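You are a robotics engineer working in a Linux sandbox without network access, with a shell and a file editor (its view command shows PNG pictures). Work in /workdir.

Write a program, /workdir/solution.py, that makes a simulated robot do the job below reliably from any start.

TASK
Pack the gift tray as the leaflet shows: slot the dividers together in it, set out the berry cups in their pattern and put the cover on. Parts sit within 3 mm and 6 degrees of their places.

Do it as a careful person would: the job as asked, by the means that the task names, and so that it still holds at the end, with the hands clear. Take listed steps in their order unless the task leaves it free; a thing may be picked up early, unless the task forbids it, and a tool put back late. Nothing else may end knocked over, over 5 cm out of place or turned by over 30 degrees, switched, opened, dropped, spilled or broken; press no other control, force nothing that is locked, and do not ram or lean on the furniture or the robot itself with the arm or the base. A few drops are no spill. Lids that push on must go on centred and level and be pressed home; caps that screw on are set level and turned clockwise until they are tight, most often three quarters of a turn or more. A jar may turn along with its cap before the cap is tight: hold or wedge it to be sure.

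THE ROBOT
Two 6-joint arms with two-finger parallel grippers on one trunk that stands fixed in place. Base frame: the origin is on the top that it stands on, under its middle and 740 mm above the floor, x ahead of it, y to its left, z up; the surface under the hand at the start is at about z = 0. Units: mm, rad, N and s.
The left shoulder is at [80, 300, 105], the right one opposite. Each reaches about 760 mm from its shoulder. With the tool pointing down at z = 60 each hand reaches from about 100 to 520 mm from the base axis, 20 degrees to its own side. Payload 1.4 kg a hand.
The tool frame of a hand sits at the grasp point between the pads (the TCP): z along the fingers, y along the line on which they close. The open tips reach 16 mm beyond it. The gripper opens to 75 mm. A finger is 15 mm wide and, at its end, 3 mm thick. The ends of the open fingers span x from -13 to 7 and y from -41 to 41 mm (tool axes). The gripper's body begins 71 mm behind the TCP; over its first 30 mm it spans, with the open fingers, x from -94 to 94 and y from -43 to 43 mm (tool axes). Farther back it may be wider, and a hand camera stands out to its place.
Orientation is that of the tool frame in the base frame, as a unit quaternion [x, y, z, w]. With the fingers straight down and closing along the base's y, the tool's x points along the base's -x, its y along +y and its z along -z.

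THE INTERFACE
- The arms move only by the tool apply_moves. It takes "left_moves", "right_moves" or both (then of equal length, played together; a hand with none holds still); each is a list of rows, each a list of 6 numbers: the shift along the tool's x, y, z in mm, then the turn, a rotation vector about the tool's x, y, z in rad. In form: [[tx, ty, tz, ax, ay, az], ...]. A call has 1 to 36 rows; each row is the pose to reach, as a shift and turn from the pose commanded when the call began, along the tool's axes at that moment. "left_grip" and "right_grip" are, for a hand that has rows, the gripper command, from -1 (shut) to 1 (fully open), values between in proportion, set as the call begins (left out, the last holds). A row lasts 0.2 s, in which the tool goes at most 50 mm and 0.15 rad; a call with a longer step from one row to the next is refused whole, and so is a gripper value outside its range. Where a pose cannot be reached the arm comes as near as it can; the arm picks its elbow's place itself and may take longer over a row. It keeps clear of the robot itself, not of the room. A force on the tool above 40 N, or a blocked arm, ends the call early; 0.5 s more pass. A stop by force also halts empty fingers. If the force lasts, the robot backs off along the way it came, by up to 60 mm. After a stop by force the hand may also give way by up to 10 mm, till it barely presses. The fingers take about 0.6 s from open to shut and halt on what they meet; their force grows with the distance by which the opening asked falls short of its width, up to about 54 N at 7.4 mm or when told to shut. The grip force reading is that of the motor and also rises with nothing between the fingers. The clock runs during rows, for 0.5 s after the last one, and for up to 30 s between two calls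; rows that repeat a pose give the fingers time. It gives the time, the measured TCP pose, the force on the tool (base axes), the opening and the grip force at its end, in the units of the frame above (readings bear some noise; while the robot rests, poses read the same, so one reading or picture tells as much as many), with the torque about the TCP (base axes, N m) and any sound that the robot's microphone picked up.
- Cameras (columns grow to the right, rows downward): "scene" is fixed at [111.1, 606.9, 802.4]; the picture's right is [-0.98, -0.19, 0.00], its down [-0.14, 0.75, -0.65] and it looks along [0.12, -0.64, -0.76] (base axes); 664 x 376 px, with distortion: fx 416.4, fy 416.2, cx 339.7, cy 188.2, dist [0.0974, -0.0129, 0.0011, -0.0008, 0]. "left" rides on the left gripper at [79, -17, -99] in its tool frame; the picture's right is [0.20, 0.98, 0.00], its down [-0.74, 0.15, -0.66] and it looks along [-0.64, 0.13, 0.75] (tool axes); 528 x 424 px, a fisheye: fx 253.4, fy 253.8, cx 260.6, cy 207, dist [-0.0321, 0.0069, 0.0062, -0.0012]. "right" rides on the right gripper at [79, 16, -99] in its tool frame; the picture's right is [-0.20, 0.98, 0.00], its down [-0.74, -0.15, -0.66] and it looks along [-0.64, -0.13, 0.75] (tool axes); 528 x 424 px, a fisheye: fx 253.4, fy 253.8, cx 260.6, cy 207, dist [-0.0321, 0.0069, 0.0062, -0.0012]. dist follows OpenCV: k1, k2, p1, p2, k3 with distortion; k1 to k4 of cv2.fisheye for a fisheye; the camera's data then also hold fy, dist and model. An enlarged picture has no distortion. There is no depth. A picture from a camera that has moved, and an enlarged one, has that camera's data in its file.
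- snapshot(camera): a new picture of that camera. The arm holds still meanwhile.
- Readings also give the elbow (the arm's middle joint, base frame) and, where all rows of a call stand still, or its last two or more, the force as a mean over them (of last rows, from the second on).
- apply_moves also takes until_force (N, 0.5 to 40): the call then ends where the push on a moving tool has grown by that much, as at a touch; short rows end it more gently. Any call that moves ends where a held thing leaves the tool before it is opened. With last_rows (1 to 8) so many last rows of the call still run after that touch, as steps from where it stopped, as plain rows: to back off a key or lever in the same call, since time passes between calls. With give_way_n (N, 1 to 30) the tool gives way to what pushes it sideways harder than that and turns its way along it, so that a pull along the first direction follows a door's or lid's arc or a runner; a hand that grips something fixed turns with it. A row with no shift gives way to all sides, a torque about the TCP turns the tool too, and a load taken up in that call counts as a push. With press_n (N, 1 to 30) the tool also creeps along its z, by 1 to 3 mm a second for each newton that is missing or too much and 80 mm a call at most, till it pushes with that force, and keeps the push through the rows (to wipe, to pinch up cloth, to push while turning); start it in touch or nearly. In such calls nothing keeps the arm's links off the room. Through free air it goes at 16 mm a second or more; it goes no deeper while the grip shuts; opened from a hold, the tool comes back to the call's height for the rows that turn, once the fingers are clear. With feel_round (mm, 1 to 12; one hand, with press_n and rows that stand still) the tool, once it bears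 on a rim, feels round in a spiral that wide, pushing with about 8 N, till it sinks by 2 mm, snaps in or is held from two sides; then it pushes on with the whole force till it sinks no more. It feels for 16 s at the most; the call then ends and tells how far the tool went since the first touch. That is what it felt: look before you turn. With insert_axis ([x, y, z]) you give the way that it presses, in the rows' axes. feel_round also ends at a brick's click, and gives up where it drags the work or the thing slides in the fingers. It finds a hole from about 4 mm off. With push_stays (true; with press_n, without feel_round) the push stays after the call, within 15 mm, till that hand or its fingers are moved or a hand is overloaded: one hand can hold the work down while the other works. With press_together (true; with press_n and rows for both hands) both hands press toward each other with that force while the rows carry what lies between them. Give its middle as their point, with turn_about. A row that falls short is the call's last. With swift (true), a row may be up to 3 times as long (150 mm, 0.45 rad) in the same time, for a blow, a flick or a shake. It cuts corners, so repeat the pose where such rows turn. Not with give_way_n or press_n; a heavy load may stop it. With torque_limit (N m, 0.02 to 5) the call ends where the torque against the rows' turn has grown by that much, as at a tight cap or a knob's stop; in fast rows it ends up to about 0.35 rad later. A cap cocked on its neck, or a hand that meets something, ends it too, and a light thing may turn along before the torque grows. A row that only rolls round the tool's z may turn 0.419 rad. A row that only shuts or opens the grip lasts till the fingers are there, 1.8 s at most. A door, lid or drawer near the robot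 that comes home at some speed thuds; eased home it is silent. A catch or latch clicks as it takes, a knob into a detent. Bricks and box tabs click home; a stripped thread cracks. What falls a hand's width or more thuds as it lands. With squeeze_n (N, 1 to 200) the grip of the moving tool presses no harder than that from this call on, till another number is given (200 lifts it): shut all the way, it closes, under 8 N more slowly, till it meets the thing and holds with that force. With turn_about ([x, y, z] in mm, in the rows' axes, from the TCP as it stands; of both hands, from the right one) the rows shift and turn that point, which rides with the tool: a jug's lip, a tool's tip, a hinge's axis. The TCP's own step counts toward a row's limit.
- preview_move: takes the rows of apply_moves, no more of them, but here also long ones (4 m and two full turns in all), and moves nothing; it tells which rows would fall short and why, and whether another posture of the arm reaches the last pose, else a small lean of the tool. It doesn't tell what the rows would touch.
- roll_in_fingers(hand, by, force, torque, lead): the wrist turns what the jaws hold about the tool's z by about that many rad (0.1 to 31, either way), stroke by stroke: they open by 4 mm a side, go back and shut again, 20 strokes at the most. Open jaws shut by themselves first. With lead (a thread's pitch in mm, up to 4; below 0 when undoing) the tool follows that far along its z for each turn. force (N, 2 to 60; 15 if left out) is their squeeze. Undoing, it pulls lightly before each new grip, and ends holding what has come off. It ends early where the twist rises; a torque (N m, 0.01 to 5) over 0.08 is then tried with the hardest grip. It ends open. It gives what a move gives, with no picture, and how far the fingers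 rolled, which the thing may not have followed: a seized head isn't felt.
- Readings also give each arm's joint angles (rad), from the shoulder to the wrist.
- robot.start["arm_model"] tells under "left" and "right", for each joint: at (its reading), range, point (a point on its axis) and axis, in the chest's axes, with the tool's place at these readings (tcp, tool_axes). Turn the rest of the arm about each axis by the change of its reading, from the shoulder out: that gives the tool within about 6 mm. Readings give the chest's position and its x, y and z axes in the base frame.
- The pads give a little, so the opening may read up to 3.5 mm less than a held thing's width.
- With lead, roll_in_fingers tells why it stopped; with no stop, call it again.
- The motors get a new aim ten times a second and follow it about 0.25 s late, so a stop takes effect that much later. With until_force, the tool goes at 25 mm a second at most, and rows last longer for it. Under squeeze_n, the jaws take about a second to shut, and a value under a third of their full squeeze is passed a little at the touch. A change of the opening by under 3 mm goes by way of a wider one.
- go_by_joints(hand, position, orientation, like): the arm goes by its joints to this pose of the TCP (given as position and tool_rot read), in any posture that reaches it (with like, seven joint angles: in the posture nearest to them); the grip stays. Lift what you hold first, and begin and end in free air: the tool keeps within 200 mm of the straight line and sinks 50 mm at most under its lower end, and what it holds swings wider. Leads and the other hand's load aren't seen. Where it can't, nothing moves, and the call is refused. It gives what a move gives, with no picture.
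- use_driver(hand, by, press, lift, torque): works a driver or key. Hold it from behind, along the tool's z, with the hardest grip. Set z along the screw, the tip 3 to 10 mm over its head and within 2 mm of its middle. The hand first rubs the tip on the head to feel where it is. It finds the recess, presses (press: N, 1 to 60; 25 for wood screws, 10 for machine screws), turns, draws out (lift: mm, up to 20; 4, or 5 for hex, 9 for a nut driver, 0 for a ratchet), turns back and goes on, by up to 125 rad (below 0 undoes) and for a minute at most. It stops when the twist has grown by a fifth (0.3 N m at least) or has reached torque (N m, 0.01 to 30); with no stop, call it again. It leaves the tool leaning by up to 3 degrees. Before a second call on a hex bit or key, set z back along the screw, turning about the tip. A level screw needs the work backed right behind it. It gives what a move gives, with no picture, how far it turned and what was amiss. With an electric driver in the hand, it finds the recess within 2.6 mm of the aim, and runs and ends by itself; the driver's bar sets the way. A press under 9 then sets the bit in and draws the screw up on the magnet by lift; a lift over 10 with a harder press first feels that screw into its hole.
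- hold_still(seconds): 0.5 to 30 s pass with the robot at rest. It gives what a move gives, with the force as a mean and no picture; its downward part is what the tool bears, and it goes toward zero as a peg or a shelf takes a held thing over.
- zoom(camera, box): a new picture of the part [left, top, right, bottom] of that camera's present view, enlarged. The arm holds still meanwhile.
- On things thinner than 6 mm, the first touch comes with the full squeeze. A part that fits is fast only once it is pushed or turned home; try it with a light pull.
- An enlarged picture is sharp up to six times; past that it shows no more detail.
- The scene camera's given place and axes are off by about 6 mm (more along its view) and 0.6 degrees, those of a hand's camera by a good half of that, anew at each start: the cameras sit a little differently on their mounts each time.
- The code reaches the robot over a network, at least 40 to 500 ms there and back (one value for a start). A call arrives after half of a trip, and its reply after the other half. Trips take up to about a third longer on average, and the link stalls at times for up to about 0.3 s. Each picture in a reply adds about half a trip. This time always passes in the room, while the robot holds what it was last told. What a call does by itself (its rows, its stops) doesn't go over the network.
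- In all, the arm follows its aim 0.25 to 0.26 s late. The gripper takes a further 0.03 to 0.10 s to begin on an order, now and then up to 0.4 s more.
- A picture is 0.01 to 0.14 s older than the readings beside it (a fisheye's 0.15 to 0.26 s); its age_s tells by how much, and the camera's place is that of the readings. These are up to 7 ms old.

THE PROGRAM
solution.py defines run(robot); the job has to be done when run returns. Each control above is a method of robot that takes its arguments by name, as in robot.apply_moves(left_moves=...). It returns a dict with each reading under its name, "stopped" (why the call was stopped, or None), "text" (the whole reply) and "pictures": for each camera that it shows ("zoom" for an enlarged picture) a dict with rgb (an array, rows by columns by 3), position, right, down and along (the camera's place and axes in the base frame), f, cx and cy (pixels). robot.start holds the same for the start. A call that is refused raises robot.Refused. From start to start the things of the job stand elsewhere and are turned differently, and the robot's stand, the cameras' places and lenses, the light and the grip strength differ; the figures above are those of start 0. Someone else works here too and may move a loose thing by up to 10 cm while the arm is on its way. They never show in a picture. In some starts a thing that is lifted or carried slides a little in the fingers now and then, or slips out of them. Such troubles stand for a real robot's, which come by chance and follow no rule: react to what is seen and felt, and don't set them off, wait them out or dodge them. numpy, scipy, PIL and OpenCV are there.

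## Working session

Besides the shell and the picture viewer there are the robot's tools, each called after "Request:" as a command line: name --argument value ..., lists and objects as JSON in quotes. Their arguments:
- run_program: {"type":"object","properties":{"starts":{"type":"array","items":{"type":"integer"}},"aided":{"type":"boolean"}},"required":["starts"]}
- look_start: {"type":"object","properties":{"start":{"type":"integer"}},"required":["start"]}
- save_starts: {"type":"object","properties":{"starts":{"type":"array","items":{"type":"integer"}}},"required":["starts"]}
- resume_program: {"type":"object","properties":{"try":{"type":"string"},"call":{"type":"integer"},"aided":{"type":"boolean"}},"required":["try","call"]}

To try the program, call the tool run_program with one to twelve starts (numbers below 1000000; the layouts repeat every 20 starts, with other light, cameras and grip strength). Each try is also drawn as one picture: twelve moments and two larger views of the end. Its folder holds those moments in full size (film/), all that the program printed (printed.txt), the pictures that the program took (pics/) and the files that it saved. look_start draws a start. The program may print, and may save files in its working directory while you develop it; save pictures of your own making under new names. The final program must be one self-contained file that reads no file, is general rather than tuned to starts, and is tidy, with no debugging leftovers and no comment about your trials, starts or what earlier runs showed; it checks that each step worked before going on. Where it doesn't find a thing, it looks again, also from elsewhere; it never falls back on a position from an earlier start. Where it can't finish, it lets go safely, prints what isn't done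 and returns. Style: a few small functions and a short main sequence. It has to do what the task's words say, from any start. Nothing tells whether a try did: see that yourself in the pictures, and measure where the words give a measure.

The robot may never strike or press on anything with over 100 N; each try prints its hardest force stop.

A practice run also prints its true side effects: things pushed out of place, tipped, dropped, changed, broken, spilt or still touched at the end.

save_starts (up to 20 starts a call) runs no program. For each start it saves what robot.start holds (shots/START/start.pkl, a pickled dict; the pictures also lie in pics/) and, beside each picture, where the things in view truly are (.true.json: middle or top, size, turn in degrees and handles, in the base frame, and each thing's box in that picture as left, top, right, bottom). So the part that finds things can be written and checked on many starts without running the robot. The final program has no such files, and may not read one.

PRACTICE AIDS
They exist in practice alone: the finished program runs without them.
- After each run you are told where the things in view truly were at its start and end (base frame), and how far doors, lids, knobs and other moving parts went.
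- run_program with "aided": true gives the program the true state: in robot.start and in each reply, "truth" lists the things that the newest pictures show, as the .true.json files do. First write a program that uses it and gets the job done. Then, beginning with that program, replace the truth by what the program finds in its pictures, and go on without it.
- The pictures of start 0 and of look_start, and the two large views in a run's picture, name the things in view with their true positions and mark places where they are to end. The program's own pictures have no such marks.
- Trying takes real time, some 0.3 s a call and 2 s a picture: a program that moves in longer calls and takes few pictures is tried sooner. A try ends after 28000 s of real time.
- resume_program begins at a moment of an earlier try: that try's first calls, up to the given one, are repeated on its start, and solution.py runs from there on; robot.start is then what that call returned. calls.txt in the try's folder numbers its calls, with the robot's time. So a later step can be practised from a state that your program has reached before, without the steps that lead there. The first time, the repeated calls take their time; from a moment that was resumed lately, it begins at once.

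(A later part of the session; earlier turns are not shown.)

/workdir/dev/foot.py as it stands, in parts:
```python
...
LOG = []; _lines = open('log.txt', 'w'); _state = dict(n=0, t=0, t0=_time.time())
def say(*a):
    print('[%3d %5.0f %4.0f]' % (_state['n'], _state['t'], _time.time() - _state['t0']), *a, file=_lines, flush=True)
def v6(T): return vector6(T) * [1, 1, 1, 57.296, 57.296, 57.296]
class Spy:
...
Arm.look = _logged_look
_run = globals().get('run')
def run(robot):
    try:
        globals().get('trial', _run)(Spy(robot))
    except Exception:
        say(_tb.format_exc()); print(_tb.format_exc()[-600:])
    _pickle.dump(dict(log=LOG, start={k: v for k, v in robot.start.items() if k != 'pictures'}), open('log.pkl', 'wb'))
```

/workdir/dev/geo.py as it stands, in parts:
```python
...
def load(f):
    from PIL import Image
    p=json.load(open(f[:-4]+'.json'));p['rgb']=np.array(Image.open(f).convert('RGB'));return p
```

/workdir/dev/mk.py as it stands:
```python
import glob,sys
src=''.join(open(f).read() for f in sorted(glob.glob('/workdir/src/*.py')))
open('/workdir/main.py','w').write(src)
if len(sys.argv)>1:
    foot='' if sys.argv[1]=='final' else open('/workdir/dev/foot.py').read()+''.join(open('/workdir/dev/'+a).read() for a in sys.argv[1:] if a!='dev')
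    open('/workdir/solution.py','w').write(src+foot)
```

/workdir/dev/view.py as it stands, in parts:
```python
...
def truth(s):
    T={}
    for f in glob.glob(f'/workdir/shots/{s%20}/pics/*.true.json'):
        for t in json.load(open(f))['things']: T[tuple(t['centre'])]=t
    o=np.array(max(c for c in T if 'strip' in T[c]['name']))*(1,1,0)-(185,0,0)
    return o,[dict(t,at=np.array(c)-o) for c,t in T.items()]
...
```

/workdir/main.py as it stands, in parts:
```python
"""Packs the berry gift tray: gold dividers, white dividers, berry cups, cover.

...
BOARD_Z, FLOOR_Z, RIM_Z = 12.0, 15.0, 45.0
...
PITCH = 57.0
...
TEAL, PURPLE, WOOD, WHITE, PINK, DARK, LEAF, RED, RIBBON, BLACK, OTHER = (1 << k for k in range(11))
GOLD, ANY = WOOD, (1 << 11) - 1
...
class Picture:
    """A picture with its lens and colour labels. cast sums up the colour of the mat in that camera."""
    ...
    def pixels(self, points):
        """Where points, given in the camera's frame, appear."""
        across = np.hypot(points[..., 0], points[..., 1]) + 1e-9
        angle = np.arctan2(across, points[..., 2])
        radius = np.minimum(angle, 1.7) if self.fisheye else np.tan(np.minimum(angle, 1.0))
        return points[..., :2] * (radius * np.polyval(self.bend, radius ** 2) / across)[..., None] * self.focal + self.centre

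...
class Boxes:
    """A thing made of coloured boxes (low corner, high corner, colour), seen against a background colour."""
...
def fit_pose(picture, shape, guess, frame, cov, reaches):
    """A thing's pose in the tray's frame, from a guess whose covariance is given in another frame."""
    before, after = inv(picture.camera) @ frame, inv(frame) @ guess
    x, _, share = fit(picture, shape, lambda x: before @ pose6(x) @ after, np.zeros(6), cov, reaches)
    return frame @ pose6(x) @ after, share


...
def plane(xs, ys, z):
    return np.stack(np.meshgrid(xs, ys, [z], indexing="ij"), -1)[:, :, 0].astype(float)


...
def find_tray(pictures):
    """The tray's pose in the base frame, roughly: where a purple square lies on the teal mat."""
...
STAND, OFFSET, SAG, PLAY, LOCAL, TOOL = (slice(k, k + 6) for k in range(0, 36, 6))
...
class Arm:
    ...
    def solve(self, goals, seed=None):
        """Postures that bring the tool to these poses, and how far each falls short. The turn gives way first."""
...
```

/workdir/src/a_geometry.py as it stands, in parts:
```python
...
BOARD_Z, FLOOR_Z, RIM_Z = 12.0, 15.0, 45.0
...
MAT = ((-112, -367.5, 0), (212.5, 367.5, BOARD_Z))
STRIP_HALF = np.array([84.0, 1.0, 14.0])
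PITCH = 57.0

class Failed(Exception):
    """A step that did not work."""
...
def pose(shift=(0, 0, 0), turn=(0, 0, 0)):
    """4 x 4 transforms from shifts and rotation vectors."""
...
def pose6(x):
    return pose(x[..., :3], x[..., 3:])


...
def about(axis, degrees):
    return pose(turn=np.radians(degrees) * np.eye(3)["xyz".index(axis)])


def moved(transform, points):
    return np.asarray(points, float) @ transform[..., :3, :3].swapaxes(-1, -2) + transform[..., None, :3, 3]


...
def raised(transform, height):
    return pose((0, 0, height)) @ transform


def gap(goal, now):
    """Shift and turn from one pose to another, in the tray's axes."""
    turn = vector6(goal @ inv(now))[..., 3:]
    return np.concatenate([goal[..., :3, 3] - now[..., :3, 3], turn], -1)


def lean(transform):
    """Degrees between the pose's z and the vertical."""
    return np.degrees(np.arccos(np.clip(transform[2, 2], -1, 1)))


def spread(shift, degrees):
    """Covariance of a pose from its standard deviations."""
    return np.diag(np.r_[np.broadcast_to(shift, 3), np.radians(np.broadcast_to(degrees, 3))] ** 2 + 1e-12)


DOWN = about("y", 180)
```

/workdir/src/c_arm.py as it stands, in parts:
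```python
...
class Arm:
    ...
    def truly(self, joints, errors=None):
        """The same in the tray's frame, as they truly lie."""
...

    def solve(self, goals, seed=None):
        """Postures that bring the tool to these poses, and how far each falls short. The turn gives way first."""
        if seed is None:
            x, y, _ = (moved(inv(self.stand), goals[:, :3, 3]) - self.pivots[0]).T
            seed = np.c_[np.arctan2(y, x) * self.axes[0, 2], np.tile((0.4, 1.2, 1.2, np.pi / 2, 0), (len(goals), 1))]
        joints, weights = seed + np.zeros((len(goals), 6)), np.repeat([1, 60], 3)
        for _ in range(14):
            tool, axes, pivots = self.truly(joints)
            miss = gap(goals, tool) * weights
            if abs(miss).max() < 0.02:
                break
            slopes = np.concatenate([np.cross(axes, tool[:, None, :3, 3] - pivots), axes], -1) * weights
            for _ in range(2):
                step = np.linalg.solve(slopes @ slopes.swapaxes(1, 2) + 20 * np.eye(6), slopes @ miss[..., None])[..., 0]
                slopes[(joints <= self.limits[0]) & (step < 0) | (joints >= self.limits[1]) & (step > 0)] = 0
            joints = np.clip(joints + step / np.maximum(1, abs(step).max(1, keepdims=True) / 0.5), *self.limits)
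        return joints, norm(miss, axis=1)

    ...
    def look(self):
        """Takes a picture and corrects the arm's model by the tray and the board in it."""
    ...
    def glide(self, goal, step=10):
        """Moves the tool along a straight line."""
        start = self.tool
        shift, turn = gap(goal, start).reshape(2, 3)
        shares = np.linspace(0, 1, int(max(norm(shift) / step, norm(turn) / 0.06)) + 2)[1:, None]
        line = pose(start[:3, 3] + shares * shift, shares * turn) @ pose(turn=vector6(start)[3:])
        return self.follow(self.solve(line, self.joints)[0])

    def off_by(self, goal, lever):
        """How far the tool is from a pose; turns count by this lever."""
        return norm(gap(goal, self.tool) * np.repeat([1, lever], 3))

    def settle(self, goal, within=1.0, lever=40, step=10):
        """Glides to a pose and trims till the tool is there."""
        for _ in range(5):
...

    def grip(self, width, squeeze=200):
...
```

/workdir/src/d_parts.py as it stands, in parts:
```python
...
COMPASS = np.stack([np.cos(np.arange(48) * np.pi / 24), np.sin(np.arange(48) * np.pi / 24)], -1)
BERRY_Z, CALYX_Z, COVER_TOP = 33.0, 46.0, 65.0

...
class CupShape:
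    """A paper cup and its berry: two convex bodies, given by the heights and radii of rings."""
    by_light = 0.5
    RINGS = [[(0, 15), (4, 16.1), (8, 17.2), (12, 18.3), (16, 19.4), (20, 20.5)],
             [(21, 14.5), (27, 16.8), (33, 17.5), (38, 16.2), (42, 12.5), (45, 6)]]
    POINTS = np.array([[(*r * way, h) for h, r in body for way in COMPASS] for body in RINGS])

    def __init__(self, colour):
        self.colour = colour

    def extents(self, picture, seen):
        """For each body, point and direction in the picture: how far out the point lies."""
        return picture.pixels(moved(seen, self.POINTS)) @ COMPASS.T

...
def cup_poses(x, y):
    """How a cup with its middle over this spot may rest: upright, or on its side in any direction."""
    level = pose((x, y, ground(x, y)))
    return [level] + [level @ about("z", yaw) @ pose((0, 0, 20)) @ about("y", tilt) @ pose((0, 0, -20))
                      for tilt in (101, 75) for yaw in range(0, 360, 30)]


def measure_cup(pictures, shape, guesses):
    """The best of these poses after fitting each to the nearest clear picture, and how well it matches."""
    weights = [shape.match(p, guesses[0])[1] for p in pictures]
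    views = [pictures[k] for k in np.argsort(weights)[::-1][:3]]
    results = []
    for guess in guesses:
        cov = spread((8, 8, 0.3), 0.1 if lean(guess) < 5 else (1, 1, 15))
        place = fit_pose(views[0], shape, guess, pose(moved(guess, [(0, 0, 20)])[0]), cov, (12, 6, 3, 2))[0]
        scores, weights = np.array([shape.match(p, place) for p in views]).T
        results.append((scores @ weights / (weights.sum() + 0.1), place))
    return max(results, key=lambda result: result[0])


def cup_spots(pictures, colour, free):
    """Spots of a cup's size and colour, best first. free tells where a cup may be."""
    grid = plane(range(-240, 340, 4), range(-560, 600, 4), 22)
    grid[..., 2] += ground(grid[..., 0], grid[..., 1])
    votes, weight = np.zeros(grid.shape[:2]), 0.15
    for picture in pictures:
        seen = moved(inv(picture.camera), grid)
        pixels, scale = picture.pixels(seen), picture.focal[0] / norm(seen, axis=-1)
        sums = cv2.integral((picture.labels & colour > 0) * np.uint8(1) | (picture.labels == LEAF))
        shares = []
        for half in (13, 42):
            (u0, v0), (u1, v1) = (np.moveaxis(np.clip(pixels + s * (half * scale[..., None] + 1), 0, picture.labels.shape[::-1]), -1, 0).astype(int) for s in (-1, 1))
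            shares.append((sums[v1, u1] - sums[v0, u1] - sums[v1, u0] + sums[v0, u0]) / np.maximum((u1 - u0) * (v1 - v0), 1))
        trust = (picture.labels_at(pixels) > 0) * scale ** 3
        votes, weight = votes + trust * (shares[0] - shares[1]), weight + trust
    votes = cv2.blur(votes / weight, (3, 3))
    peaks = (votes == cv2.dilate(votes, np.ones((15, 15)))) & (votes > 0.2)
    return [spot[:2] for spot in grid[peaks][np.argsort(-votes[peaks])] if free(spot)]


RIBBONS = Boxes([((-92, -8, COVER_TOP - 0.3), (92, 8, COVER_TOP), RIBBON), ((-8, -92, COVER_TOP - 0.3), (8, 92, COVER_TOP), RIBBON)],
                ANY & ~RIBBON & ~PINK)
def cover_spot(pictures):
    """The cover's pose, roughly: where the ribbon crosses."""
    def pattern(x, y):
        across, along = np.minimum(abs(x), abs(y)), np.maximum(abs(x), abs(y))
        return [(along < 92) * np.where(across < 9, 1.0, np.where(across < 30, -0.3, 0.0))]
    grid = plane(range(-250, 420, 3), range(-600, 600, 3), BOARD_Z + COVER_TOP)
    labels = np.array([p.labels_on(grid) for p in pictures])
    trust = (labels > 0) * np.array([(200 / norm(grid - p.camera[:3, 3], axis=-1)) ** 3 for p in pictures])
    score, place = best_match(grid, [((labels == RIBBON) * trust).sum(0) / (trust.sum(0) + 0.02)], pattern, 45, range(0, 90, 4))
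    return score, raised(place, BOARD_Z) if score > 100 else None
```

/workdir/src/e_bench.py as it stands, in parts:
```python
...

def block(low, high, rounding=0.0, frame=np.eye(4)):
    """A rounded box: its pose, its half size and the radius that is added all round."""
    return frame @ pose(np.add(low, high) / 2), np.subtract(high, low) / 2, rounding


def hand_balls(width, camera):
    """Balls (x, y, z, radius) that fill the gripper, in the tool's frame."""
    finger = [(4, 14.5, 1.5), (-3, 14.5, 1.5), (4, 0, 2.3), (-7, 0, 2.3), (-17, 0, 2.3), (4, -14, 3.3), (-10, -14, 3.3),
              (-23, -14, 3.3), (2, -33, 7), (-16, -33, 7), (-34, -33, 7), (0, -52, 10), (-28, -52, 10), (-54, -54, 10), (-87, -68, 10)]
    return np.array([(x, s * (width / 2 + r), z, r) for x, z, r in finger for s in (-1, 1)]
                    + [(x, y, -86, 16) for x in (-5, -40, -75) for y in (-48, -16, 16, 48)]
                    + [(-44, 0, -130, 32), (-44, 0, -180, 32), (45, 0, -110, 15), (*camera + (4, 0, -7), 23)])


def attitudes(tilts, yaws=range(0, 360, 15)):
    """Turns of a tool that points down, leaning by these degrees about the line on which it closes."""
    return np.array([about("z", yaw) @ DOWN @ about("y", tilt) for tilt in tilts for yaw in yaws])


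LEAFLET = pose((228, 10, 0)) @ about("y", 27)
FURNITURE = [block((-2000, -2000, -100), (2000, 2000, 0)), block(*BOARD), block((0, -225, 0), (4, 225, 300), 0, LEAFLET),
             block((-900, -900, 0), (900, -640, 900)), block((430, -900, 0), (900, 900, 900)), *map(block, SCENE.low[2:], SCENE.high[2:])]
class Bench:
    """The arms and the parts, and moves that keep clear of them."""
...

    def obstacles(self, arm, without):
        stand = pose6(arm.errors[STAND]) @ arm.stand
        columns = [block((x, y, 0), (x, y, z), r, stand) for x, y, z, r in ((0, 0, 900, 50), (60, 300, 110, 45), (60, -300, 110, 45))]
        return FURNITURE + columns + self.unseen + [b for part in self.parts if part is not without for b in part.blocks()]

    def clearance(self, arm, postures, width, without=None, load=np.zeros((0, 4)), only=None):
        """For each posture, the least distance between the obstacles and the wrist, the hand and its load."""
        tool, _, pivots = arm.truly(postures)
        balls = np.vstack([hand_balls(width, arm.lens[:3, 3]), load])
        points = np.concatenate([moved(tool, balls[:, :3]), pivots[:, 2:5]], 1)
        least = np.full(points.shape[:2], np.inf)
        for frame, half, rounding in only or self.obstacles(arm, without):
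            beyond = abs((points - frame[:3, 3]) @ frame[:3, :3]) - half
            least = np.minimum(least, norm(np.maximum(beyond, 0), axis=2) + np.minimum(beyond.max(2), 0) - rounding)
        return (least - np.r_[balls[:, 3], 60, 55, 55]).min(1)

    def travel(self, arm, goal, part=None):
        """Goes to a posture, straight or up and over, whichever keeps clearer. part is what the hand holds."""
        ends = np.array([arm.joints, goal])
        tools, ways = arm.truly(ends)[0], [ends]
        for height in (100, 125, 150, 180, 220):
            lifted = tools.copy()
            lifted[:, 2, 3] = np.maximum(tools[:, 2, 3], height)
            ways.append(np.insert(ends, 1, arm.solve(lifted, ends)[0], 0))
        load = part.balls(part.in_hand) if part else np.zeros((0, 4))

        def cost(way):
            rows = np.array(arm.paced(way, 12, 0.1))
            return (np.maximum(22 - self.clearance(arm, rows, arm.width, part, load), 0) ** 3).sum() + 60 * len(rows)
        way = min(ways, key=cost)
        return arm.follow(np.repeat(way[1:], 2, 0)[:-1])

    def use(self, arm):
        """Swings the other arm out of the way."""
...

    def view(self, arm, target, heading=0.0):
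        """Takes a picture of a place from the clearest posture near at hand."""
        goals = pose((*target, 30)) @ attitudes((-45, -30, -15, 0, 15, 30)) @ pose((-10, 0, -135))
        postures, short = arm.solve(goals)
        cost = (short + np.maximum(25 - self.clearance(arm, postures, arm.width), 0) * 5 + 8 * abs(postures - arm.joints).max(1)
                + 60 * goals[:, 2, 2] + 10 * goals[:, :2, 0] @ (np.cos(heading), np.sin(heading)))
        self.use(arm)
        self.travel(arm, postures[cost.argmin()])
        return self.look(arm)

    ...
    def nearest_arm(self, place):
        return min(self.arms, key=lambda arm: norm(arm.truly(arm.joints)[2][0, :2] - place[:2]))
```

View /workdir/m.png

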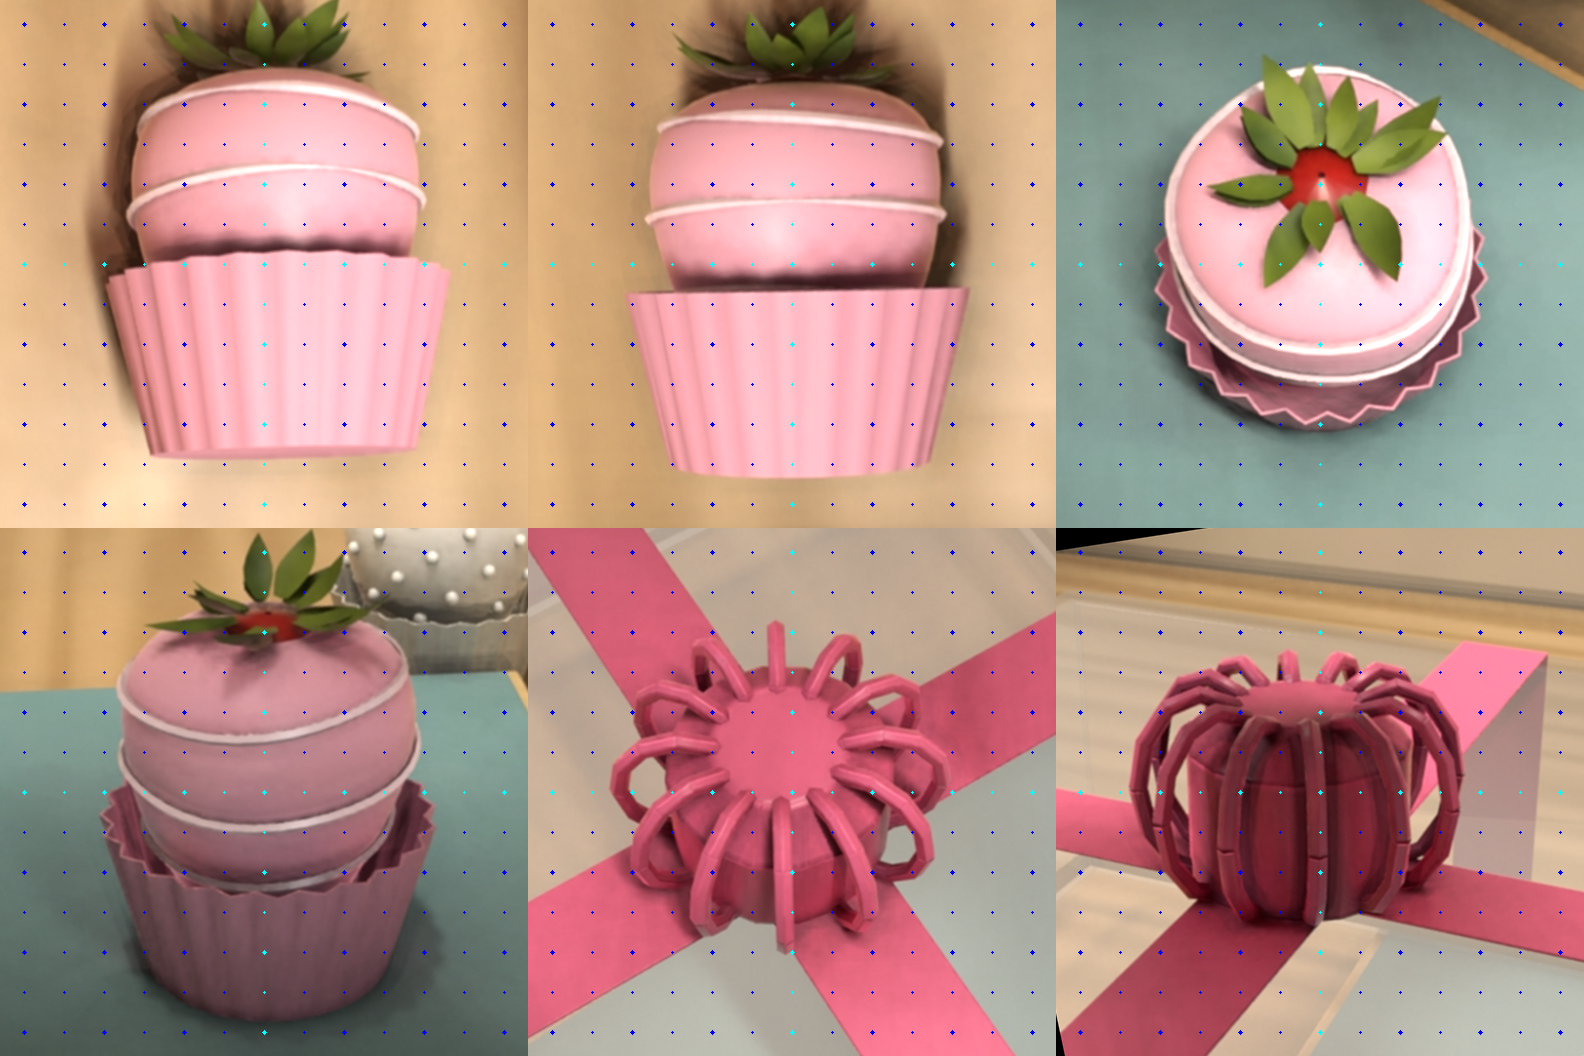

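```bash
cd /workdir
python - <<'E'
s=open('src/d_parts.py').read()
s=s.replace("BERRY_Z, CALYX_Z, COVER_TOP = 33.0, 46.0, 65.0","BERRY_Z, CALYX_Z, COVER_TOP = 35.0, 48.0, 65.0")
a=s.index("    RINGS =");b=s.index("    POINTS =")
s=s[:a]+"""    RINGS = [[(0, 15.8), (4, 16.7), (9, 17.8), (13, 18.7), (18, 19.8), (22, 20.7)],
             [(22, 16.1), (28, 17.5), (35, 18.1), (41, 17.5), (44.5, 15), (47, 9.5)]]
"""+s[b:]
s=s.replace("""pose((0, 0, 20)) @ about("y", tilt) @ pose((0, 0, -20))
                      for tilt in (101, 75)""","""pose((0, 0, 20)) @ about("y", tilt) @ pose((0, 0, -22))
                      for tilt in (100, 78)""")
s=s.replace("pose(moved(guess, [(0, 0, 20)])[0])","pose(moved(guess, [(0, 0, 22)])[0])")
s=s.replace('''def cup_spots(pictures, colour, free):
    """Spots of a cup's size and colour, best first. free tells where a cup may be."""''','''def cup_spots(pictures, colour):
    """Spots of a cup's size and colour, best first."""''').replace("return [spot[:2] for spot in grid[peaks][np.argsort(-votes[peaks])] if free(spot)]","return grid[peaks][np.argsort(-votes[peaks])]")
s=s.replace("return score, raised(place, BOARD_Z) if score > 100 else None","return raised(place, BOARD_Z) if score > 150 else None")
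open('src/d_parts.py','w').write(s)
s=open('src/e_bench.py').read()
a=s.index("def block(");b=s.index("def hand_balls")
blk=s[a:b];s=s[:a]+s[b:]
a=s.index("def attitudes(");b=s.index("LEAFLET =")
s=s[:a]+'''def depth_to(blocks, points):
    """How far each point is from the nearest of these blocks."""
    least = np.full(points.shape[:-1], np.inf)
    for frame, half, rounding in blocks:
        beyond = abs((points - frame[:3, 3]) @ frame[:3, :3]) - half
        least = np.minimum(least, norm(np.maximum(beyond, 0), axis=-1) + np.minimum(beyond.max(-1), 0) - rounding)
    return least


'''+s[b:]
a=s.index("        least = np.full(points.shape[:2], np.inf)\n        for frame, half, rounding in only");b=s.index("    def travel(")
s=s[:a]+"        return (depth_to(only or self.obstacles(arm, without), points) - np.r_[balls[:, 3], 60, 55, 55]).min(1)\n\n"+s[b:]
s=s.replace("part.balls(part.in_hand)","part.balls()")
s=s.replace("goals = pose((*target, 30)) @ attitudes((-45, -30, -15, 0, 15, 30)) @ pose((-10, 0, -135))","goals = pose((*target[:2], 30)) @ pairs(turns(\"z\", range(0, 360, 15)), DOWN @ turns(\"y\", range(-45, 31, 15))) @ pose((-10, 0, -135))")
s=s.replace("""    def obstacles(self, arm, without):
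        stand = pose6(arm.errors[STAND]) @ arm.stand
        columns = [block((x, y, 0), (x, y, z), r, stand) for x, y, z, r in ((0, 0, 900, 50), (60, 300, 110, 45), (60, -300, 110, 45))]
        return FURNITURE + columns + self.unseen + [b for part in self.parts if part is not without for b in part.blocks()]
""",'''    def robot_blocks(self, arm):
        """The robot's mast, the arms' feet and the other hand."""
        stand = pose6(arm.errors[STAND]) @ arm.stand
        return [block((0, 0, 0), (0, 0, 900), 50, stand), block((-80, -45, -200), (90, 45, 0), 25, arm.partner.tool),
                *(block((60, y, 0), (60, y, 110), 45, stand) for y in (-300, 300)),
                *(block((25, y - 100, 0), (95, y + 100, 5), 0, stand) for y in (-300, 300))]

    def obstacles(self, arm, without):
        return FURNITURE + self.robot_blocks(arm) + self.unseen + [b for part in self.parts if part is not without for b in part.blocks()]
''')
open('src/e_bench.py','w').write(s)
s=open('src/a_geometry.py').read()
s=s.replace('''def moved(''','''def turns(axis, degrees):
    return np.array([about(axis, angle) for angle in degrees])


def pairs(first, second):
    """Every transform of one list followed by every one of another."""
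    return (np.array(first)[:, None] @ np.array(second)).reshape(-1, 4, 4)


def moved(''').replace('DOWN = about("y", 180)',blk+'DOWN = about("y", 180)').replace("STRIP_HALF = np.array([84.0, 1.0, 14.0])\n","")
open('src/a_geometry.py','w').write(s)
E
cat >> src/d_parts.py <<'E'


class Part:
    """A part and where it is believed to be; its frame is at the middle of its underside.

    BULK: blocks that fill it. TURNS: the turns that leave it the same. GRASPS: tool poses that grip it.
    WIDTHS: the opening to approach with, the least and most when held, and the opening to let go with.
    HOVER: how far above its place it is clear. SLIP: how it may sit differently in the fingers.
    """

    def __init__(self, name, shape, place):
        self.name, self.shape, self.place = name, shape, place
        self.in_hand, self.lost, self.goal = None, False, None

    def blocks(self):
        return [(self.place @ frame, half, rounding) for frame, half, rounding in self.BULK]

    def balls(self):
        """Balls (x, y, z, radius) that fill it, in the frame of the tool that holds it."""
        return np.array([(*point, rounding) for frame, half, rounding in self.BULK for point in moved(
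            self.in_hand @ frame, list(itertools.product(*(np.linspace(-h, h, int(h / 15) + 1 + (h > 0)) for h in half))))])

    def measure(self, picture):
        """Corrects its place by a picture. Tells whether it is there."""
        place, share = fit_pose(picture, self.shape, self.place, self.place, self.DRIFT, (10, 6, 3, 2))
        if share > 0.4:
            self.place = place
        return share > 0.4

    def measure_in_hand(self, picture, tool):
        """Corrects how it sits in the fingers. Tells whether it is there."""
        place, share = fit_pose(picture, self.shape, tool @ self.in_hand, tool @ pose((0, 0, 8)), self.SLIP, (20, 10, 6, 3, 2))
        if share > 0.3:
            self.in_hand = inv(tool) @ place
        return share > 0.3

    def miss(self, goal):
        """How far it is from a pose, in mm and degrees."""
        misses = norm(gap(goal @ self.TURNS, self.place).reshape(-1, 2, 3), axis=2)
        return misses[misses[:, 1].argmin()] * (1, 180 / np.pi)


class Strip(Part):
    BULK, TURNS = [block((-83, 0, 1), (83, 0, 27), 1)], turns("z", (0, 180))
    GRASPS = pairs([pose((x, 0, 21)) for x in (-35, -20, -8, 4, 20, 35)], DOWN @ turns("y", (-15, 0)) @ pose((0, 0, -10)))
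    WIDTHS, SQUEEZE, HOVER, LEVER = (14, -1, 3, 10), 25, 35, 85
    DRIFT, SLIP = spread((3, 1.5, 1.5), (2, 1, 1.5)), spread((4, 0.6, 3), (0.7, 4, 0.7))

    def __init__(self, name, colour, place):
        super().__init__(name, Boxes([((-84, -1, 0), (84, 1, 28), colour)], TEAL | PURPLE, 0.3), place)


class Cup(Part):
    BULK, TURNS = [block((0, 0, 20), (0, 0, 31), 20)], turns("z", range(0, 360, 15))
    GRASPS = pose((0, 0, BERRY_Z)) @ DOWN @ turns("y", range(-110, 111, 10)) @ pose((0, 0, -7))
    WIDTHS, SQUEEZE, HOVER, LEVER = (58, 30, 43, 46), 10, 38, 30
    SLIP = spread((3, 0.7, 2), (1, 6, 1))

    def measure(self, picture):
        score, place = measure_cup([picture], self.shape, [self.place])
        if score > 0.65:
            self.place = place
        return score > 0.65

    def miss(self, goal):
        return norm(moved(goal, [(0, 0, 25)]) - moved(self.place, [(0, 0, 25)])), lean(self.place)


class Cover(Part):
    BULK, TURNS = [block((-92, -92, 0), (92, 92, COVER_TOP)), block((0, 0, 70), (0, 0, 70), 20)], turns("z", range(0, 360, 90))
    GRASPS = pairs(turns("z", range(0, 360, 30)), pose((0, 0, COVER_TOP + 10)) @ DOWN @ turns("y", (-30, -15, 0)) @ pose((0, 0, -10)))
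    WIDTHS, SQUEEZE, HOVER, LEVER = (60, 22, 44, 56), 30, 45, 90
    DRIFT, SLIP = spread((6, 6, 2), (3, 3, 4)), spread((3, 1, 3), (2, 4, 3))
E
cat > src/f_steps.py <<'E'


# ---------------------------------------------------------------- looking for the parts

def look_over(bench, arm_spots, heading):
    """Pictures of these places, each by the given arm."""
    return [bench.view(arm, spot, heading + 1.3 * k) for k, (arm, spot) in enumerate(arm_spots)]


def survey(bench, heading):
    """Pictures of the whole table. Each arm begins with the tray, which corrects it."""
    spots = np.array([(x, y) for y in (360, 180, 0, -180, -360) for x in (-110, 160)])
    return look_over(bench, [(arm, spot) for arm in bench.arms
                             for spot in [(0, 0)] + [s for s in spots if bench.nearest_arm(s) is arm]], heading)


def find_cups(bench, pictures, cups):
    """Gives lost cups of one colour the best places in the pictures that nothing else explains."""
    shape = cups[0].shape
    taken = FURNITURE[2:5] + bench.robot_blocks(bench.arms[0])[::2] + [b for part in bench.parts if not part.lost for b in part.blocks()]
    spots = [spot for spot in cup_spots(pictures, shape.colour) if depth_to(taken, spot) > 10]
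    found = sorted((measure_cup(pictures, shape, cup_poses(*spot[:2])) for spot in spots[:len(cups) + 3]), key=lambda result: -result[0])
    for cup, (score, place) in zip(cups, found):
        if score > 0.58:
            cup.place, cup.lost = place, False


def find_cover(pictures, cover):
    place = cover_spot(pictures)
    if place is not None:
        cover.place = place
        nearest = sorted(pictures, key=lambda p: norm(p.pixels(moved(inv(p.camera) @ place, [(0, 0, COVER_TOP)])) - p.centre * (1, 0.6)))
        cover.lost = not any(cover.measure(picture) for picture in nearest[:3])


def find_lost(bench, pictures):
    for part in bench.parts:
        if part.lost and isinstance(part, Cover):
            find_cover(pictures, part)
        elif part.lost and isinstance(part, Strip):
            part.lost = not any(part.measure(picture) for picture in pictures)
    for colour in (PINK, WHITE, DARK):
        cups = [part for part in bench.parts if part.lost and isinstance(part, Cup) and part.shape.colour == colour]
        if cups:
            find_cups(bench, pictures, cups)


def search(bench, part):
    """Looks for a part near where it was, and then all over the table."""
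    for attempt in range(4):
        if part.lost and attempt < 2 and part.place is not None:
            spot = part.place[:3, 3]
            find_lost(bench, look_over(bench, [(bench.nearest_arm(spot), spot)] * 2, 2.6 * attempt))
        elif part.lost and attempt >= 2:
            find_lost(bench, survey(bench, 2.0 * attempt))
    if part.lost:
        raise Failed(f"the {part.name} was not found")


# ---------------------------------------------------------------- picking and placing

def reach_costs(bench, arm, part, tools, width):
    """What speaks against each tool pose, coming from above; infinite where it is out of reach or would touch."""
    costs, down = np.full(len(tools), np.inf), np.flatnonzero(tools[:, 2, 2] < -0.55)
    if len(down):
        low, short = arm.solve(tools[down])
        high, short_high = arm.solve(raised(tools[down], part.HOVER), low)
        keep = np.maximum(short, short_high) < 0.5
        down, postures = down[keep], np.array([low[keep], high[keep]])
    if len(down):
        room = bench.clearance(arm, postures.reshape(-1, 6), width, part).reshape(2, -1).min(0)
        spare = np.minimum(postures - arm.limits[0], arm.limits[1] - postures).min((0, 2))
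        costs[down] = np.where(room > 0.5, 30 / np.clip(room, 0.5, 20) + 12 * (1 + tools[down, 2, 2]) + 0.3 / (spare + 0.05), np.inf)
    return costs


def plan(bench, part, goals):
    """The best way to grip a part so that it can be put at one of the goals: cost, arm, its turn and the grasp."""
    best = (np.inf, None, None, None)
    for arm in bench.arms:
        picks = reach_costs(bench, arm, part, pairs(part.place @ part.TURNS, part.GRASPS), part.WIDTHS[0]).reshape(len(part.TURNS), -1)
        usable = np.flatnonzero(np.isfinite(picks.min(0)))
        if len(usable):
            puts = reach_costs(bench, arm, part, pairs(goals, part.GRASPS[usable]), part.WIDTHS[3]).reshape(len(goals), -1)
            costs = picks.min(0)[usable] + (puts + part.goal_costs(goals)[:, None]).min(0) + part.grasp_costs()[usable]
            k = usable[costs.argmin()]
            if costs.min() < best[0]:
                best = (costs.min(), arm, part.TURNS[picks[:, k].argmin()], part.GRASPS[k])
    return best
E
python - <<'E'
s=open('/workdir/src/d_parts.py').read()
s=s.replace('''    def blocks(self):
        return [(self.place @ frame, half, rounding) for frame, half, rounding in self.BULK]
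''','''    def blocks(self):
        return [] if self.place is None else [(self.place @ frame, half, rounding) for frame, half, rounding in self.BULK]

    def goal_costs(self, goals):
        return np.zeros(len(goals))

    def grasp_costs(self):
        return np.zeros(len(self.GRASPS))
''').replace('''TEAL | PURPLE, 0.3), place)
''','''TEAL | PURPLE, 0.3), place)

    def grasp_costs(self):
        return abs(self.GRASPS[:, 0, 3] + 8) / 8
''').replace('''    def miss(self, goal):
        return norm(moved''','''    def goal_costs(self, goals):
        return 150 * np.maximum(1 - goals[:, 2, 2], 0) * (goals[:, 2, 2] > 0.5)

    def miss(self, goal):
        return norm(moved''').replace("self.in_hand, self.lost, self.goal = None, False, None","self.in_hand, self.lost = None, place is None")
open('/workdir/src/d_parts.py','w').write(s)
E
cd dev; python mk.py; cat > t19.py <<'E'
from view import *
import time
class R: pass
def bench(s):
    d=pickle.load(open(f'/workdir/shots/{s}/start.pkl','rb'));r=R();r.start=d;o,T=truth(s);b=Bench(r,pose(-o));b.unseen=[]
    for a in b.arms:
        aside = np.array([(yaw, -0.3, 1.9, 1.35, np.pi / 2, 0) for yaw in (-0.9, -0.6, -0.3, 0)]);a.joints=aside[np.minimum(b.clearance(a, aside, 75, only=FURNITURE), 70).argmax()]
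    S=[Strip('s',GOLD,pose((x,y,12))@about('z',90)) for x,y in ((-75,255),(-30,255),(140,0),(185,0))]
    t=[t for t in T if 'cover' in t['name']][0];cov=Cover('c',RIBBONS,pose((*t['at'][:2],12))@about('z',t['yaw']))
    C=[Cup('cup',None,cup_poses(*t['at'][:2])[1 if t['tilt'] else 0]) for t in T if 'cup' in t['name']]
    b.parts=S+[cov]+C;return b,S,cov,C
def f(r): return '%4.0f%s'%(r[0],r[1].side[0]) if r[1] else '   --'
if __name__=='__main__':
  for s in range(20):
    b,S,cov,C=bench(s);o=[];t0=time.time()
    for st,g in zip(S,[pose((x,0,15))@about('z',90) for x in (28.5,-28.5)]+[pose((0,y,15)) for y in (28.5,-28.5)]):
        r=plan(b,st,g@st.TURNS);o.append(f(r)+('(%3.0f)'%r[3][0,3] if r[1] else '     '));st.place=g
    o.append('| cover'+f(plan(b,cov,pose((0,0,15))@cov.TURNS))+' |')
    for c in C:
        if lean(c.place)<5: o.append(f(plan(b,c,pose((0,0,15))@c.TURNS)))
    print('%2d'%s,*o,'%.1fs'%(time.time()-t0))
E
python t19.py
```

```text
 0    6l( -8)    6l( -8)    8r(-11)   13r(-11) | cover   6l |    8r    8r    9r    8r    9r    8r    8r    8r    8r 3.6s
 1    5l( -8)    5l( -8)    6l( -8)    6l( -8) | cover   5l |    9l   12r    9l   12r    8l   12r   12r   10l   10l 4.0s
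 2    5l( -8)    5l( -8)    7l( -8)    8l(-11) | cover   5l |    9r    9r    8l    9r    9r    9l   10r    9r 3.7s
 3    5r( -8)    9r(-11)    6r( -8)    6r( -8) | cover   8r |    8r    9r    8r    8r    8r    8r    8r    8r 3.2s
 4    5l( -8)    5l( -8)    6l( -8)    6l( -8) | cover   5l |   11l    8l    8l   10l    9l   12r    9l 3.2s
 5    5l( -8)    --         6l( -8)    7l( -8) | cover   5l |   10r   10l    8l   10r    8l   10r   11r   10r   10r 3.8s
 6    5l( -8)   11l( 35)    7l( -8)    8l(-11) | cover   5l |   10r    9r    9r    9r    8l    9l    9r    9r   10r 3.9s
 7    5l( -8)    5l( -8)    6l( -8)    6l( -8) | cover   7l |    8l   12r   10l   12r    8l   10l    8l   10l   12r 4.1s
 8    5l( -8)    9l( -8)    6l( -8)    6l( -8) | cover   5l |    9l   10r   10l   10r    9l   10r 2.8s
 9    5l( -8)   10l( -8)    6l( -8)    7l( -8) | cover   5l |   10r    9l   10r    8l   10r   10l    8l   10r   10r 3.8s
10    6l( -8)    6l( -8)    8r(-11)   13r(-11) | cover   6l |    9r    9r    8r    8r    9r    8r    9r    8l 3.4s
11    5l( -8)    7l(-11)    6l( -8)    6l( -8) | cover   5l |   10l    8l   10l    9l   12r   12r    8l   12r 3.6s
12    5l( -8)    5l( -8)    7l( -8)    8l(-11) | cover   5l |    9r    9r   10r    9r    8l    9r    8l    9r 3.5s
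13    5l( -8)    5l( -8)    7l( -8)    8l(-11) | cover   5l |    9r    9l    9r    8l    9r    9r    9r   10r 3.4s
14    5l( -8)    5l( -8)    6l( -8)    6l( -8) | cover   6l |   10l    8l    8l    9l    8l   12r   12r    8l 3.6s
15    5l( -8)    6l(-11)    6l( -8)    6l( -8) | cover   6l |    9l    9l   12r   10l    8l   10l   10l 3.9s
16    5l( -8)    6l( -8)    7l( -8)    8l(-11) | cover   5l |    8l    9r    9l    9r    9r    9r    8l   10r 4.0s
17    5l( -8)    5l( -8)    6l( -8)    6l( -8) | cover   6l |    8l   10l   12l   12r    9l   10l    9l    8l 4.0s
18    5l( -8)    7l( -8)    6l( -8)    6l( -8) | cover   6l |   12r   10l   12r    9l   12r    8l 2.7s
19    5l( -8)    5l( -8)    7l( -8)    8l(-11) | cover   5l |   10r    9r    8l    9r    9r    9r   10r    9r 3.5s
```

```bash
cd /workdir; python - <<'E'
s=open('src/d_parts.py').read()
s=s.replace("pairs([pose((x, 0, 21)) for x in (-35, -20, -8, 4, 20, 35)], DOWN","pairs([pose((x, 0, z)) for x in (-35, -20, -8, 4, 20, 35) for z in (21, 24)], DOWN")
s=s.replace("WIDTHS, SQUEEZE, HOVER, LEVER = (14, -1, 3, 10), 25, 35, 85","WIDTHS, SQUEEZE, HOVER, STAGES, LEVER = (9, -1, 3, 9), 25, 35, (34,), 85")
s=s.replace("return abs(self.GRASPS[:, 0, 3] + 8) / 8","return abs(self.GRASPS[:, 0, 3] + 8) / 8 + self.GRASPS[:, 2, 3] / 3")
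s=s.replace("WIDTHS, SQUEEZE, HOVER, LEVER = (58, 30, 43, 46), 10, 38, 30","WIDTHS, SQUEEZE, HOVER, STAGES, LEVER = (58, 30, 43, 46), 10, 38, (38, 5), 30")
s=s.replace("WIDTHS, SQUEEZE, HOVER, LEVER = (60, 22, 44, 56), 30, 45, 90","WIDTHS, SQUEEZE, HOVER, STAGES, LEVER = (60, 22, 44, 56), 30, 55, (55, 35), 90")
open('src/d_parts.py','w').write(s)
s=open('src/c_arm.py').read()
s=s.replace("np.repeat([1, lever], 3))","(1, 1, 0.5, lever / 2, lever / 2, lever))")
open('src/c_arm.py','w').write(s)
E
cat >> src/f_steps.py <<'E'


def watch(bench, arm, part):
    """Checks by the opening and a picture that the part is in the hand, and how it sits there."""
    picture = bench.look(arm)
    if not (part.WIDTHS[1] < arm.width < part.WIDTHS[2] and part.measure_in_hand(picture, arm.tool)):
        part.place, part.lost = arm.tool @ part.in_hand, True
        raise Failed(f"the {part.name} is not in the hand")
    part.place = arm.tool @ part.in_hand


def pick(bench, part, goals):
    """Looks at the part from just above, grips it and lifts it. Returns the arm."""
    for _ in range(3):
        _, arm, turn, grasp = plan(bench, part, goals)
        if arm is None:
            raise Failed(f"no hand can reach the {part.name}")
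        planned = part.place = part.place @ turn
        bench.use(arm)
        arm.grip(part.WIDTHS[0])
        bench.travel(arm, arm.solve(raised(planned @ grasp, part.HOVER)[None])[0][0])
        part.lost = not part.measure(bench.look(arm))
        if part.lost:
            raise Failed(f"the {part.name} is not where it was")
        if norm(gap(part.place, planned) * np.repeat([1, 40], 3)) < 10:
            break
    else:
        raise Failed(f"the {part.name} does not keep still")
    arm.settle(raised(part.place @ grasp, part.HOVER / 2), 1.5)
    arm.settle(part.place @ grasp, 1.2, part.LEVER)
    arm.grip(0, part.SQUEEZE)
    part.in_hand = inv(grasp)
    part.in_hand[[0, 2], 3] = (inv(arm.tool) @ part.place)[[0, 2], 3]
    arm.glide(raised(arm.tool, part.HOVER))
    watch(bench, arm, part)
    return arm


def align(bench, arm, part, goal):
    """Brings the held part to a pose, by eye."""
    for _ in range(4):
        arm.settle(goal @ inv(part.in_hand), 0.9, part.LEVER)
        watch(bench, arm, part)
        if arm.off_by(goal @ inv(part.in_hand), part.LEVER) < 1.2:
            break


def let_go(bench, arm, part):
    arm.grip(part.WIDTHS[3])
    part.in_hand = None
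    arm.glide(raised(arm.tool, part.HOVER))


def put(bench, arm, part, goals):
    """Sets the held part down at the handiest goal, lets go and looks where it has come to rest."""
    costs = reach_costs(bench, arm, part, goals @ inv(part.in_hand), part.WIDTHS[3]) + part.goal_costs(goals)
    if np.isinf(costs.min()):
        raise Failed(f"the {part.name} can't be set down as it is held")
    goal = goals[costs.argmin()]
    bench.travel(arm, arm.solve(raised(goal @ inv(part.in_hand), part.HOVER)[None])[0][0], part)
    for _ in range(4):
        for height in part.STAGES:
            align(bench, arm, part, raised(goal, height))
        arm.glide(raised(goal @ inv(part.in_hand), -1.5), 5)
        watch(bench, arm, part)
        if norm(gap(part.place, goal) * np.repeat([1, part.LEVER], 3)) < 4:
            break
    else:
        raise Failed(f"the {part.name} does not go home")
    let_go(bench, arm, part)
    part.place = goal if goal[2, 2] > 0.99 or goal[2, 2] < 0.5 else cup_poses(*goal[:2, 3])[0]
    part.lost = not part.measure(bench.look(arm))


def resting_places(bench, cup, goal):
    """Free spots on the board from which an arm can take a cup on to its goal."""
    others = [b for part in bench.parts if part is not cup for b in part.blocks()]
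    spots = plane(range(-60, 121, 45), (-330, -285, -240, -195, -150, 150, 195), BOARD_Z).reshape(-1, 3)
    shoulder = bench.nearest_arm(goal[:3, 3]).shoulder()
    costs = abs(norm(spots - shoulder, axis=1) - 330) + 6 * np.maximum(70 - depth_to(others, spots + (0, 0, 25)), 0)
    return pose(spots[np.argsort(costs)[:3]])


def next_goals(bench, part, goal):
    """The part's goal if one grip gets it there; else, for a cup, a free spot where it stands or lies more handily."""
    choices = [goal @ part.TURNS]
    if isinstance(part, Cup):
        spots = pairs(resting_places(bench, part, goal), part.TURNS[::2])
        leans = [raised(about("y", tilt), 16 * abs(np.sin(np.radians(tilt)))) for tilt in (0, -10, 10, -20, 20)]
        choices += [pairs(spots, leans), spots @ pose((0, 0, 20)) @ about("y", 100) @ pose((0, 0, -22))]
    return next((goals for goals in choices if plan(bench, part, goals)[1]), choices[0])


def fit_in(bench, part, goal):
    """Brings a part to its place in the tray and checks that it sits there."""
    for _ in range(8):
        search(bench, part)
        if (part.miss(goal) < np.array([2.0, 4.0])).all():
            return
        try:
            goals = next_goals(bench, part, goal)
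            put(bench, pick(bench, part, goals), part, goals)
        except Failed:
            if part.in_hand is not None:
                raise
    raise Failed(f"the {part.name} is not in its place")


# ---------------------------------------------------------------- the job

def set_up(robot):
    """Finds the tray, corrects the arms and finds the parts."""
    tray = find_tray([Picture(data, np.array([0, 0, 100.0])) for data in robot.start["pictures"].values()])
    if tray is None:
        raise Failed("the tray was not found")
    bench = Bench(robot, inv(tray))
    bench.parts = [Strip(name, colour, pose((x, y, BOARD_Z)) @ about("z", 90)) for name, colour, x, y in HOLDERS]
    bench.parts += [Cover("cover", RIBBONS, None)]
    bench.parts += [Cup(name, CupShape(colour), None) for name, colour, cells in PATTERN for _ in cells]
    find_lost(bench, survey(bench, 0.0))
    for part in bench.parts:
        search(bench, part)
    bench.unseen = []
    return bench


HOLDERS = [("gold divider", GOLD, -75, 255), ("gold divider", GOLD, -30, 255), ("white divider", WHITE, 140, 0), ("white divider", WHITE, 185, 0)]
SLOTS = [pose((x, 0, FLOOR_Z)) @ about("z", 90) for x in (PITCH / 2, -PITCH / 2)] + [pose((0, y, FLOOR_Z)) for y in (PITCH / 2, -PITCH / 2)]
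PATTERN = [("dark cup", DARK, [(0, 0)]), ("white cup", WHITE, [(0, 1), (1, 0), (-1, 0), (0, -1)]),
           ("pink cup", PINK, [(1, 1), (-1, 1), (1, -1), (-1, -1)])]


def run(robot):
    bench = set_up(robot)
    for strip, slot in zip(bench.parts, SLOTS):
        fit_in(bench, strip, slot)
    for name, _, cells in PATTERN:
        cups = [part for part in bench.parts if part.name == name]
        for cell in cells:
            goal = pose((*np.multiply(cell, PITCH), FLOOR_Z))
            cup = min(cups, key=lambda cup: plan(bench, cup, goal @ cup.TURNS)[0])
            cups.remove(cup)
            fit_in(bench, cup, goal)
    fit_in(bench, bench.parts[4], pose((0, 0, FLOOR_Z)))
E
python - <<'E'
s=open('/workdir/src/c_arm.py').read()
s=s.replace('''    def solve(self''','''    def shoulder(self):
        return self.truly(self.joints)[2][0]

    def solve(self''')
open('/workdir/src/c_arm.py','w').write(s)
s=open('/workdir/src/e_bench.py').read()
s=s.replace("arm.truly(arm.joints)[2][0, :2]","arm.shoulder()[:2]")
open('/workdir/src/e_bench.py','w').write(s)
s=open('/workdir/dev/foot.py').read()
s=s.replace("_run = globals()","""def _wrap(owner, name, after=None, before=None):
    f = getattr(owner, name) if owner else globals()[name]
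    def g(*a, **k):
        if before: before(*a, **k)
        try: r = f(*a, **k)
        except Failed as e:
            if not hasattr(e, 'said'): e.said = 1; say('FAILED', e)
            raise
        if after: after(r, *a, **k)
        return r
    setattr(owner, name, g) if owner else globals().__setitem__(name, g)
def _fp(r, picture, shape, guess, frame, cov, reaches):
    _state['share'] = r[1]
_wrap(None, 'fit_pose', _fp)
_wrap(None, 'measure_cup', lambda r, *a: _state.update(score=r[0]))
def _true(part):
    t = _state['spy'].truth
    if not t: return ''
    m = moved(part.place, [(0, 0, {Strip: 14, Cup: 25, Cover: 44}[type(part)])])[0] + _state.get('o', 0)
    t = [x for x in t if {Strip: 'strip', Cup: 'cup', Cover: 'cover'}[type(part)] in x['name']]
    if not t: return ''
    x = min(t, key=lambda x: norm(x['centre'] - m)); return 'est-true %s tilt %s yaw %s' % (m - x['centre'], x['tilt'], x['yaw'])
def _rec(kind, s, picture, ok):
    LOG.append(dict(kind=kind, n=getattr(picture, 'n', 0), name=s.name, place=s.place, in_hand=s.in_hand, ok=ok))
def _m(r, s, picture):
    _rec('measure', s, picture, r)
    say('  measure', s.name, r, 'share %.2f' % _state['share'], ('score %.2f' % _state['score']) if isinstance(s, Cup) else '', v6(s.place), _true(s))
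for _c in (Part, Cup): _wrap(_c, 'measure', _m)
def _h(r, s, picture, tool):
    s.place = tool @ s.in_hand; _rec('hand', s, picture, r)
    say('  inhand', r, 'share %.2f' % _state['share'], 'w %.1f' % LOG[-2]['width'], v6(DOWN @ s.in_hand), 'place', v6(s.place), _true(s))
_wrap(Part, 'measure_in_hand', _h)
_wrap(None, 'pick', before=lambda b, p, g: say('PICK', p.name, v6(p.place).round(), len(g), 'goals'))
_wrap(None, 'put', before=lambda b, a, p, g: say('PUT', p.name, a.side, 'tilt %.0f' % (180 - lean(a.tool))))
_wrap(None, 'fit_in', after=lambda r, b, p, g: say('DONE', p.name, p.miss(g)))
_wrap(None, 'find_lost', after=lambda r, b, p: say('found', [(q.name[:6], q.place[:2, 3].round().astype(int).tolist(), round(lean(q.place))) if not q.lost else q.name + ' LOST' for q in b.parts[4:]]))
_run = globals()""").replace("        globals().get('trial', _run)(Spy(robot))","""        _state['spy'] = Spy(robot)
        for t in robot.start.get('truth', []):
            if 'strip' in t['name'] and t['centre'][0] > 300 and 'o' not in _state: _state['o'] = np.array([290. if t['centre'][0] in (430, 475) else 240., t['centre'][1], 0])
        globals().get('trial', _run)(_state['spy'])""")
open('/workdir/dev/foot.py','w').write(s)
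E
cd dev; python mk.py dev; python t19.py | sed -n 6p
```

```text
 5   16l( -8)   25l( -8)   17l( -8)   17l( -8) | cover   6l |   10r   10l    8l   10r    8l   10r   11r   10r   10r 4.4s
```

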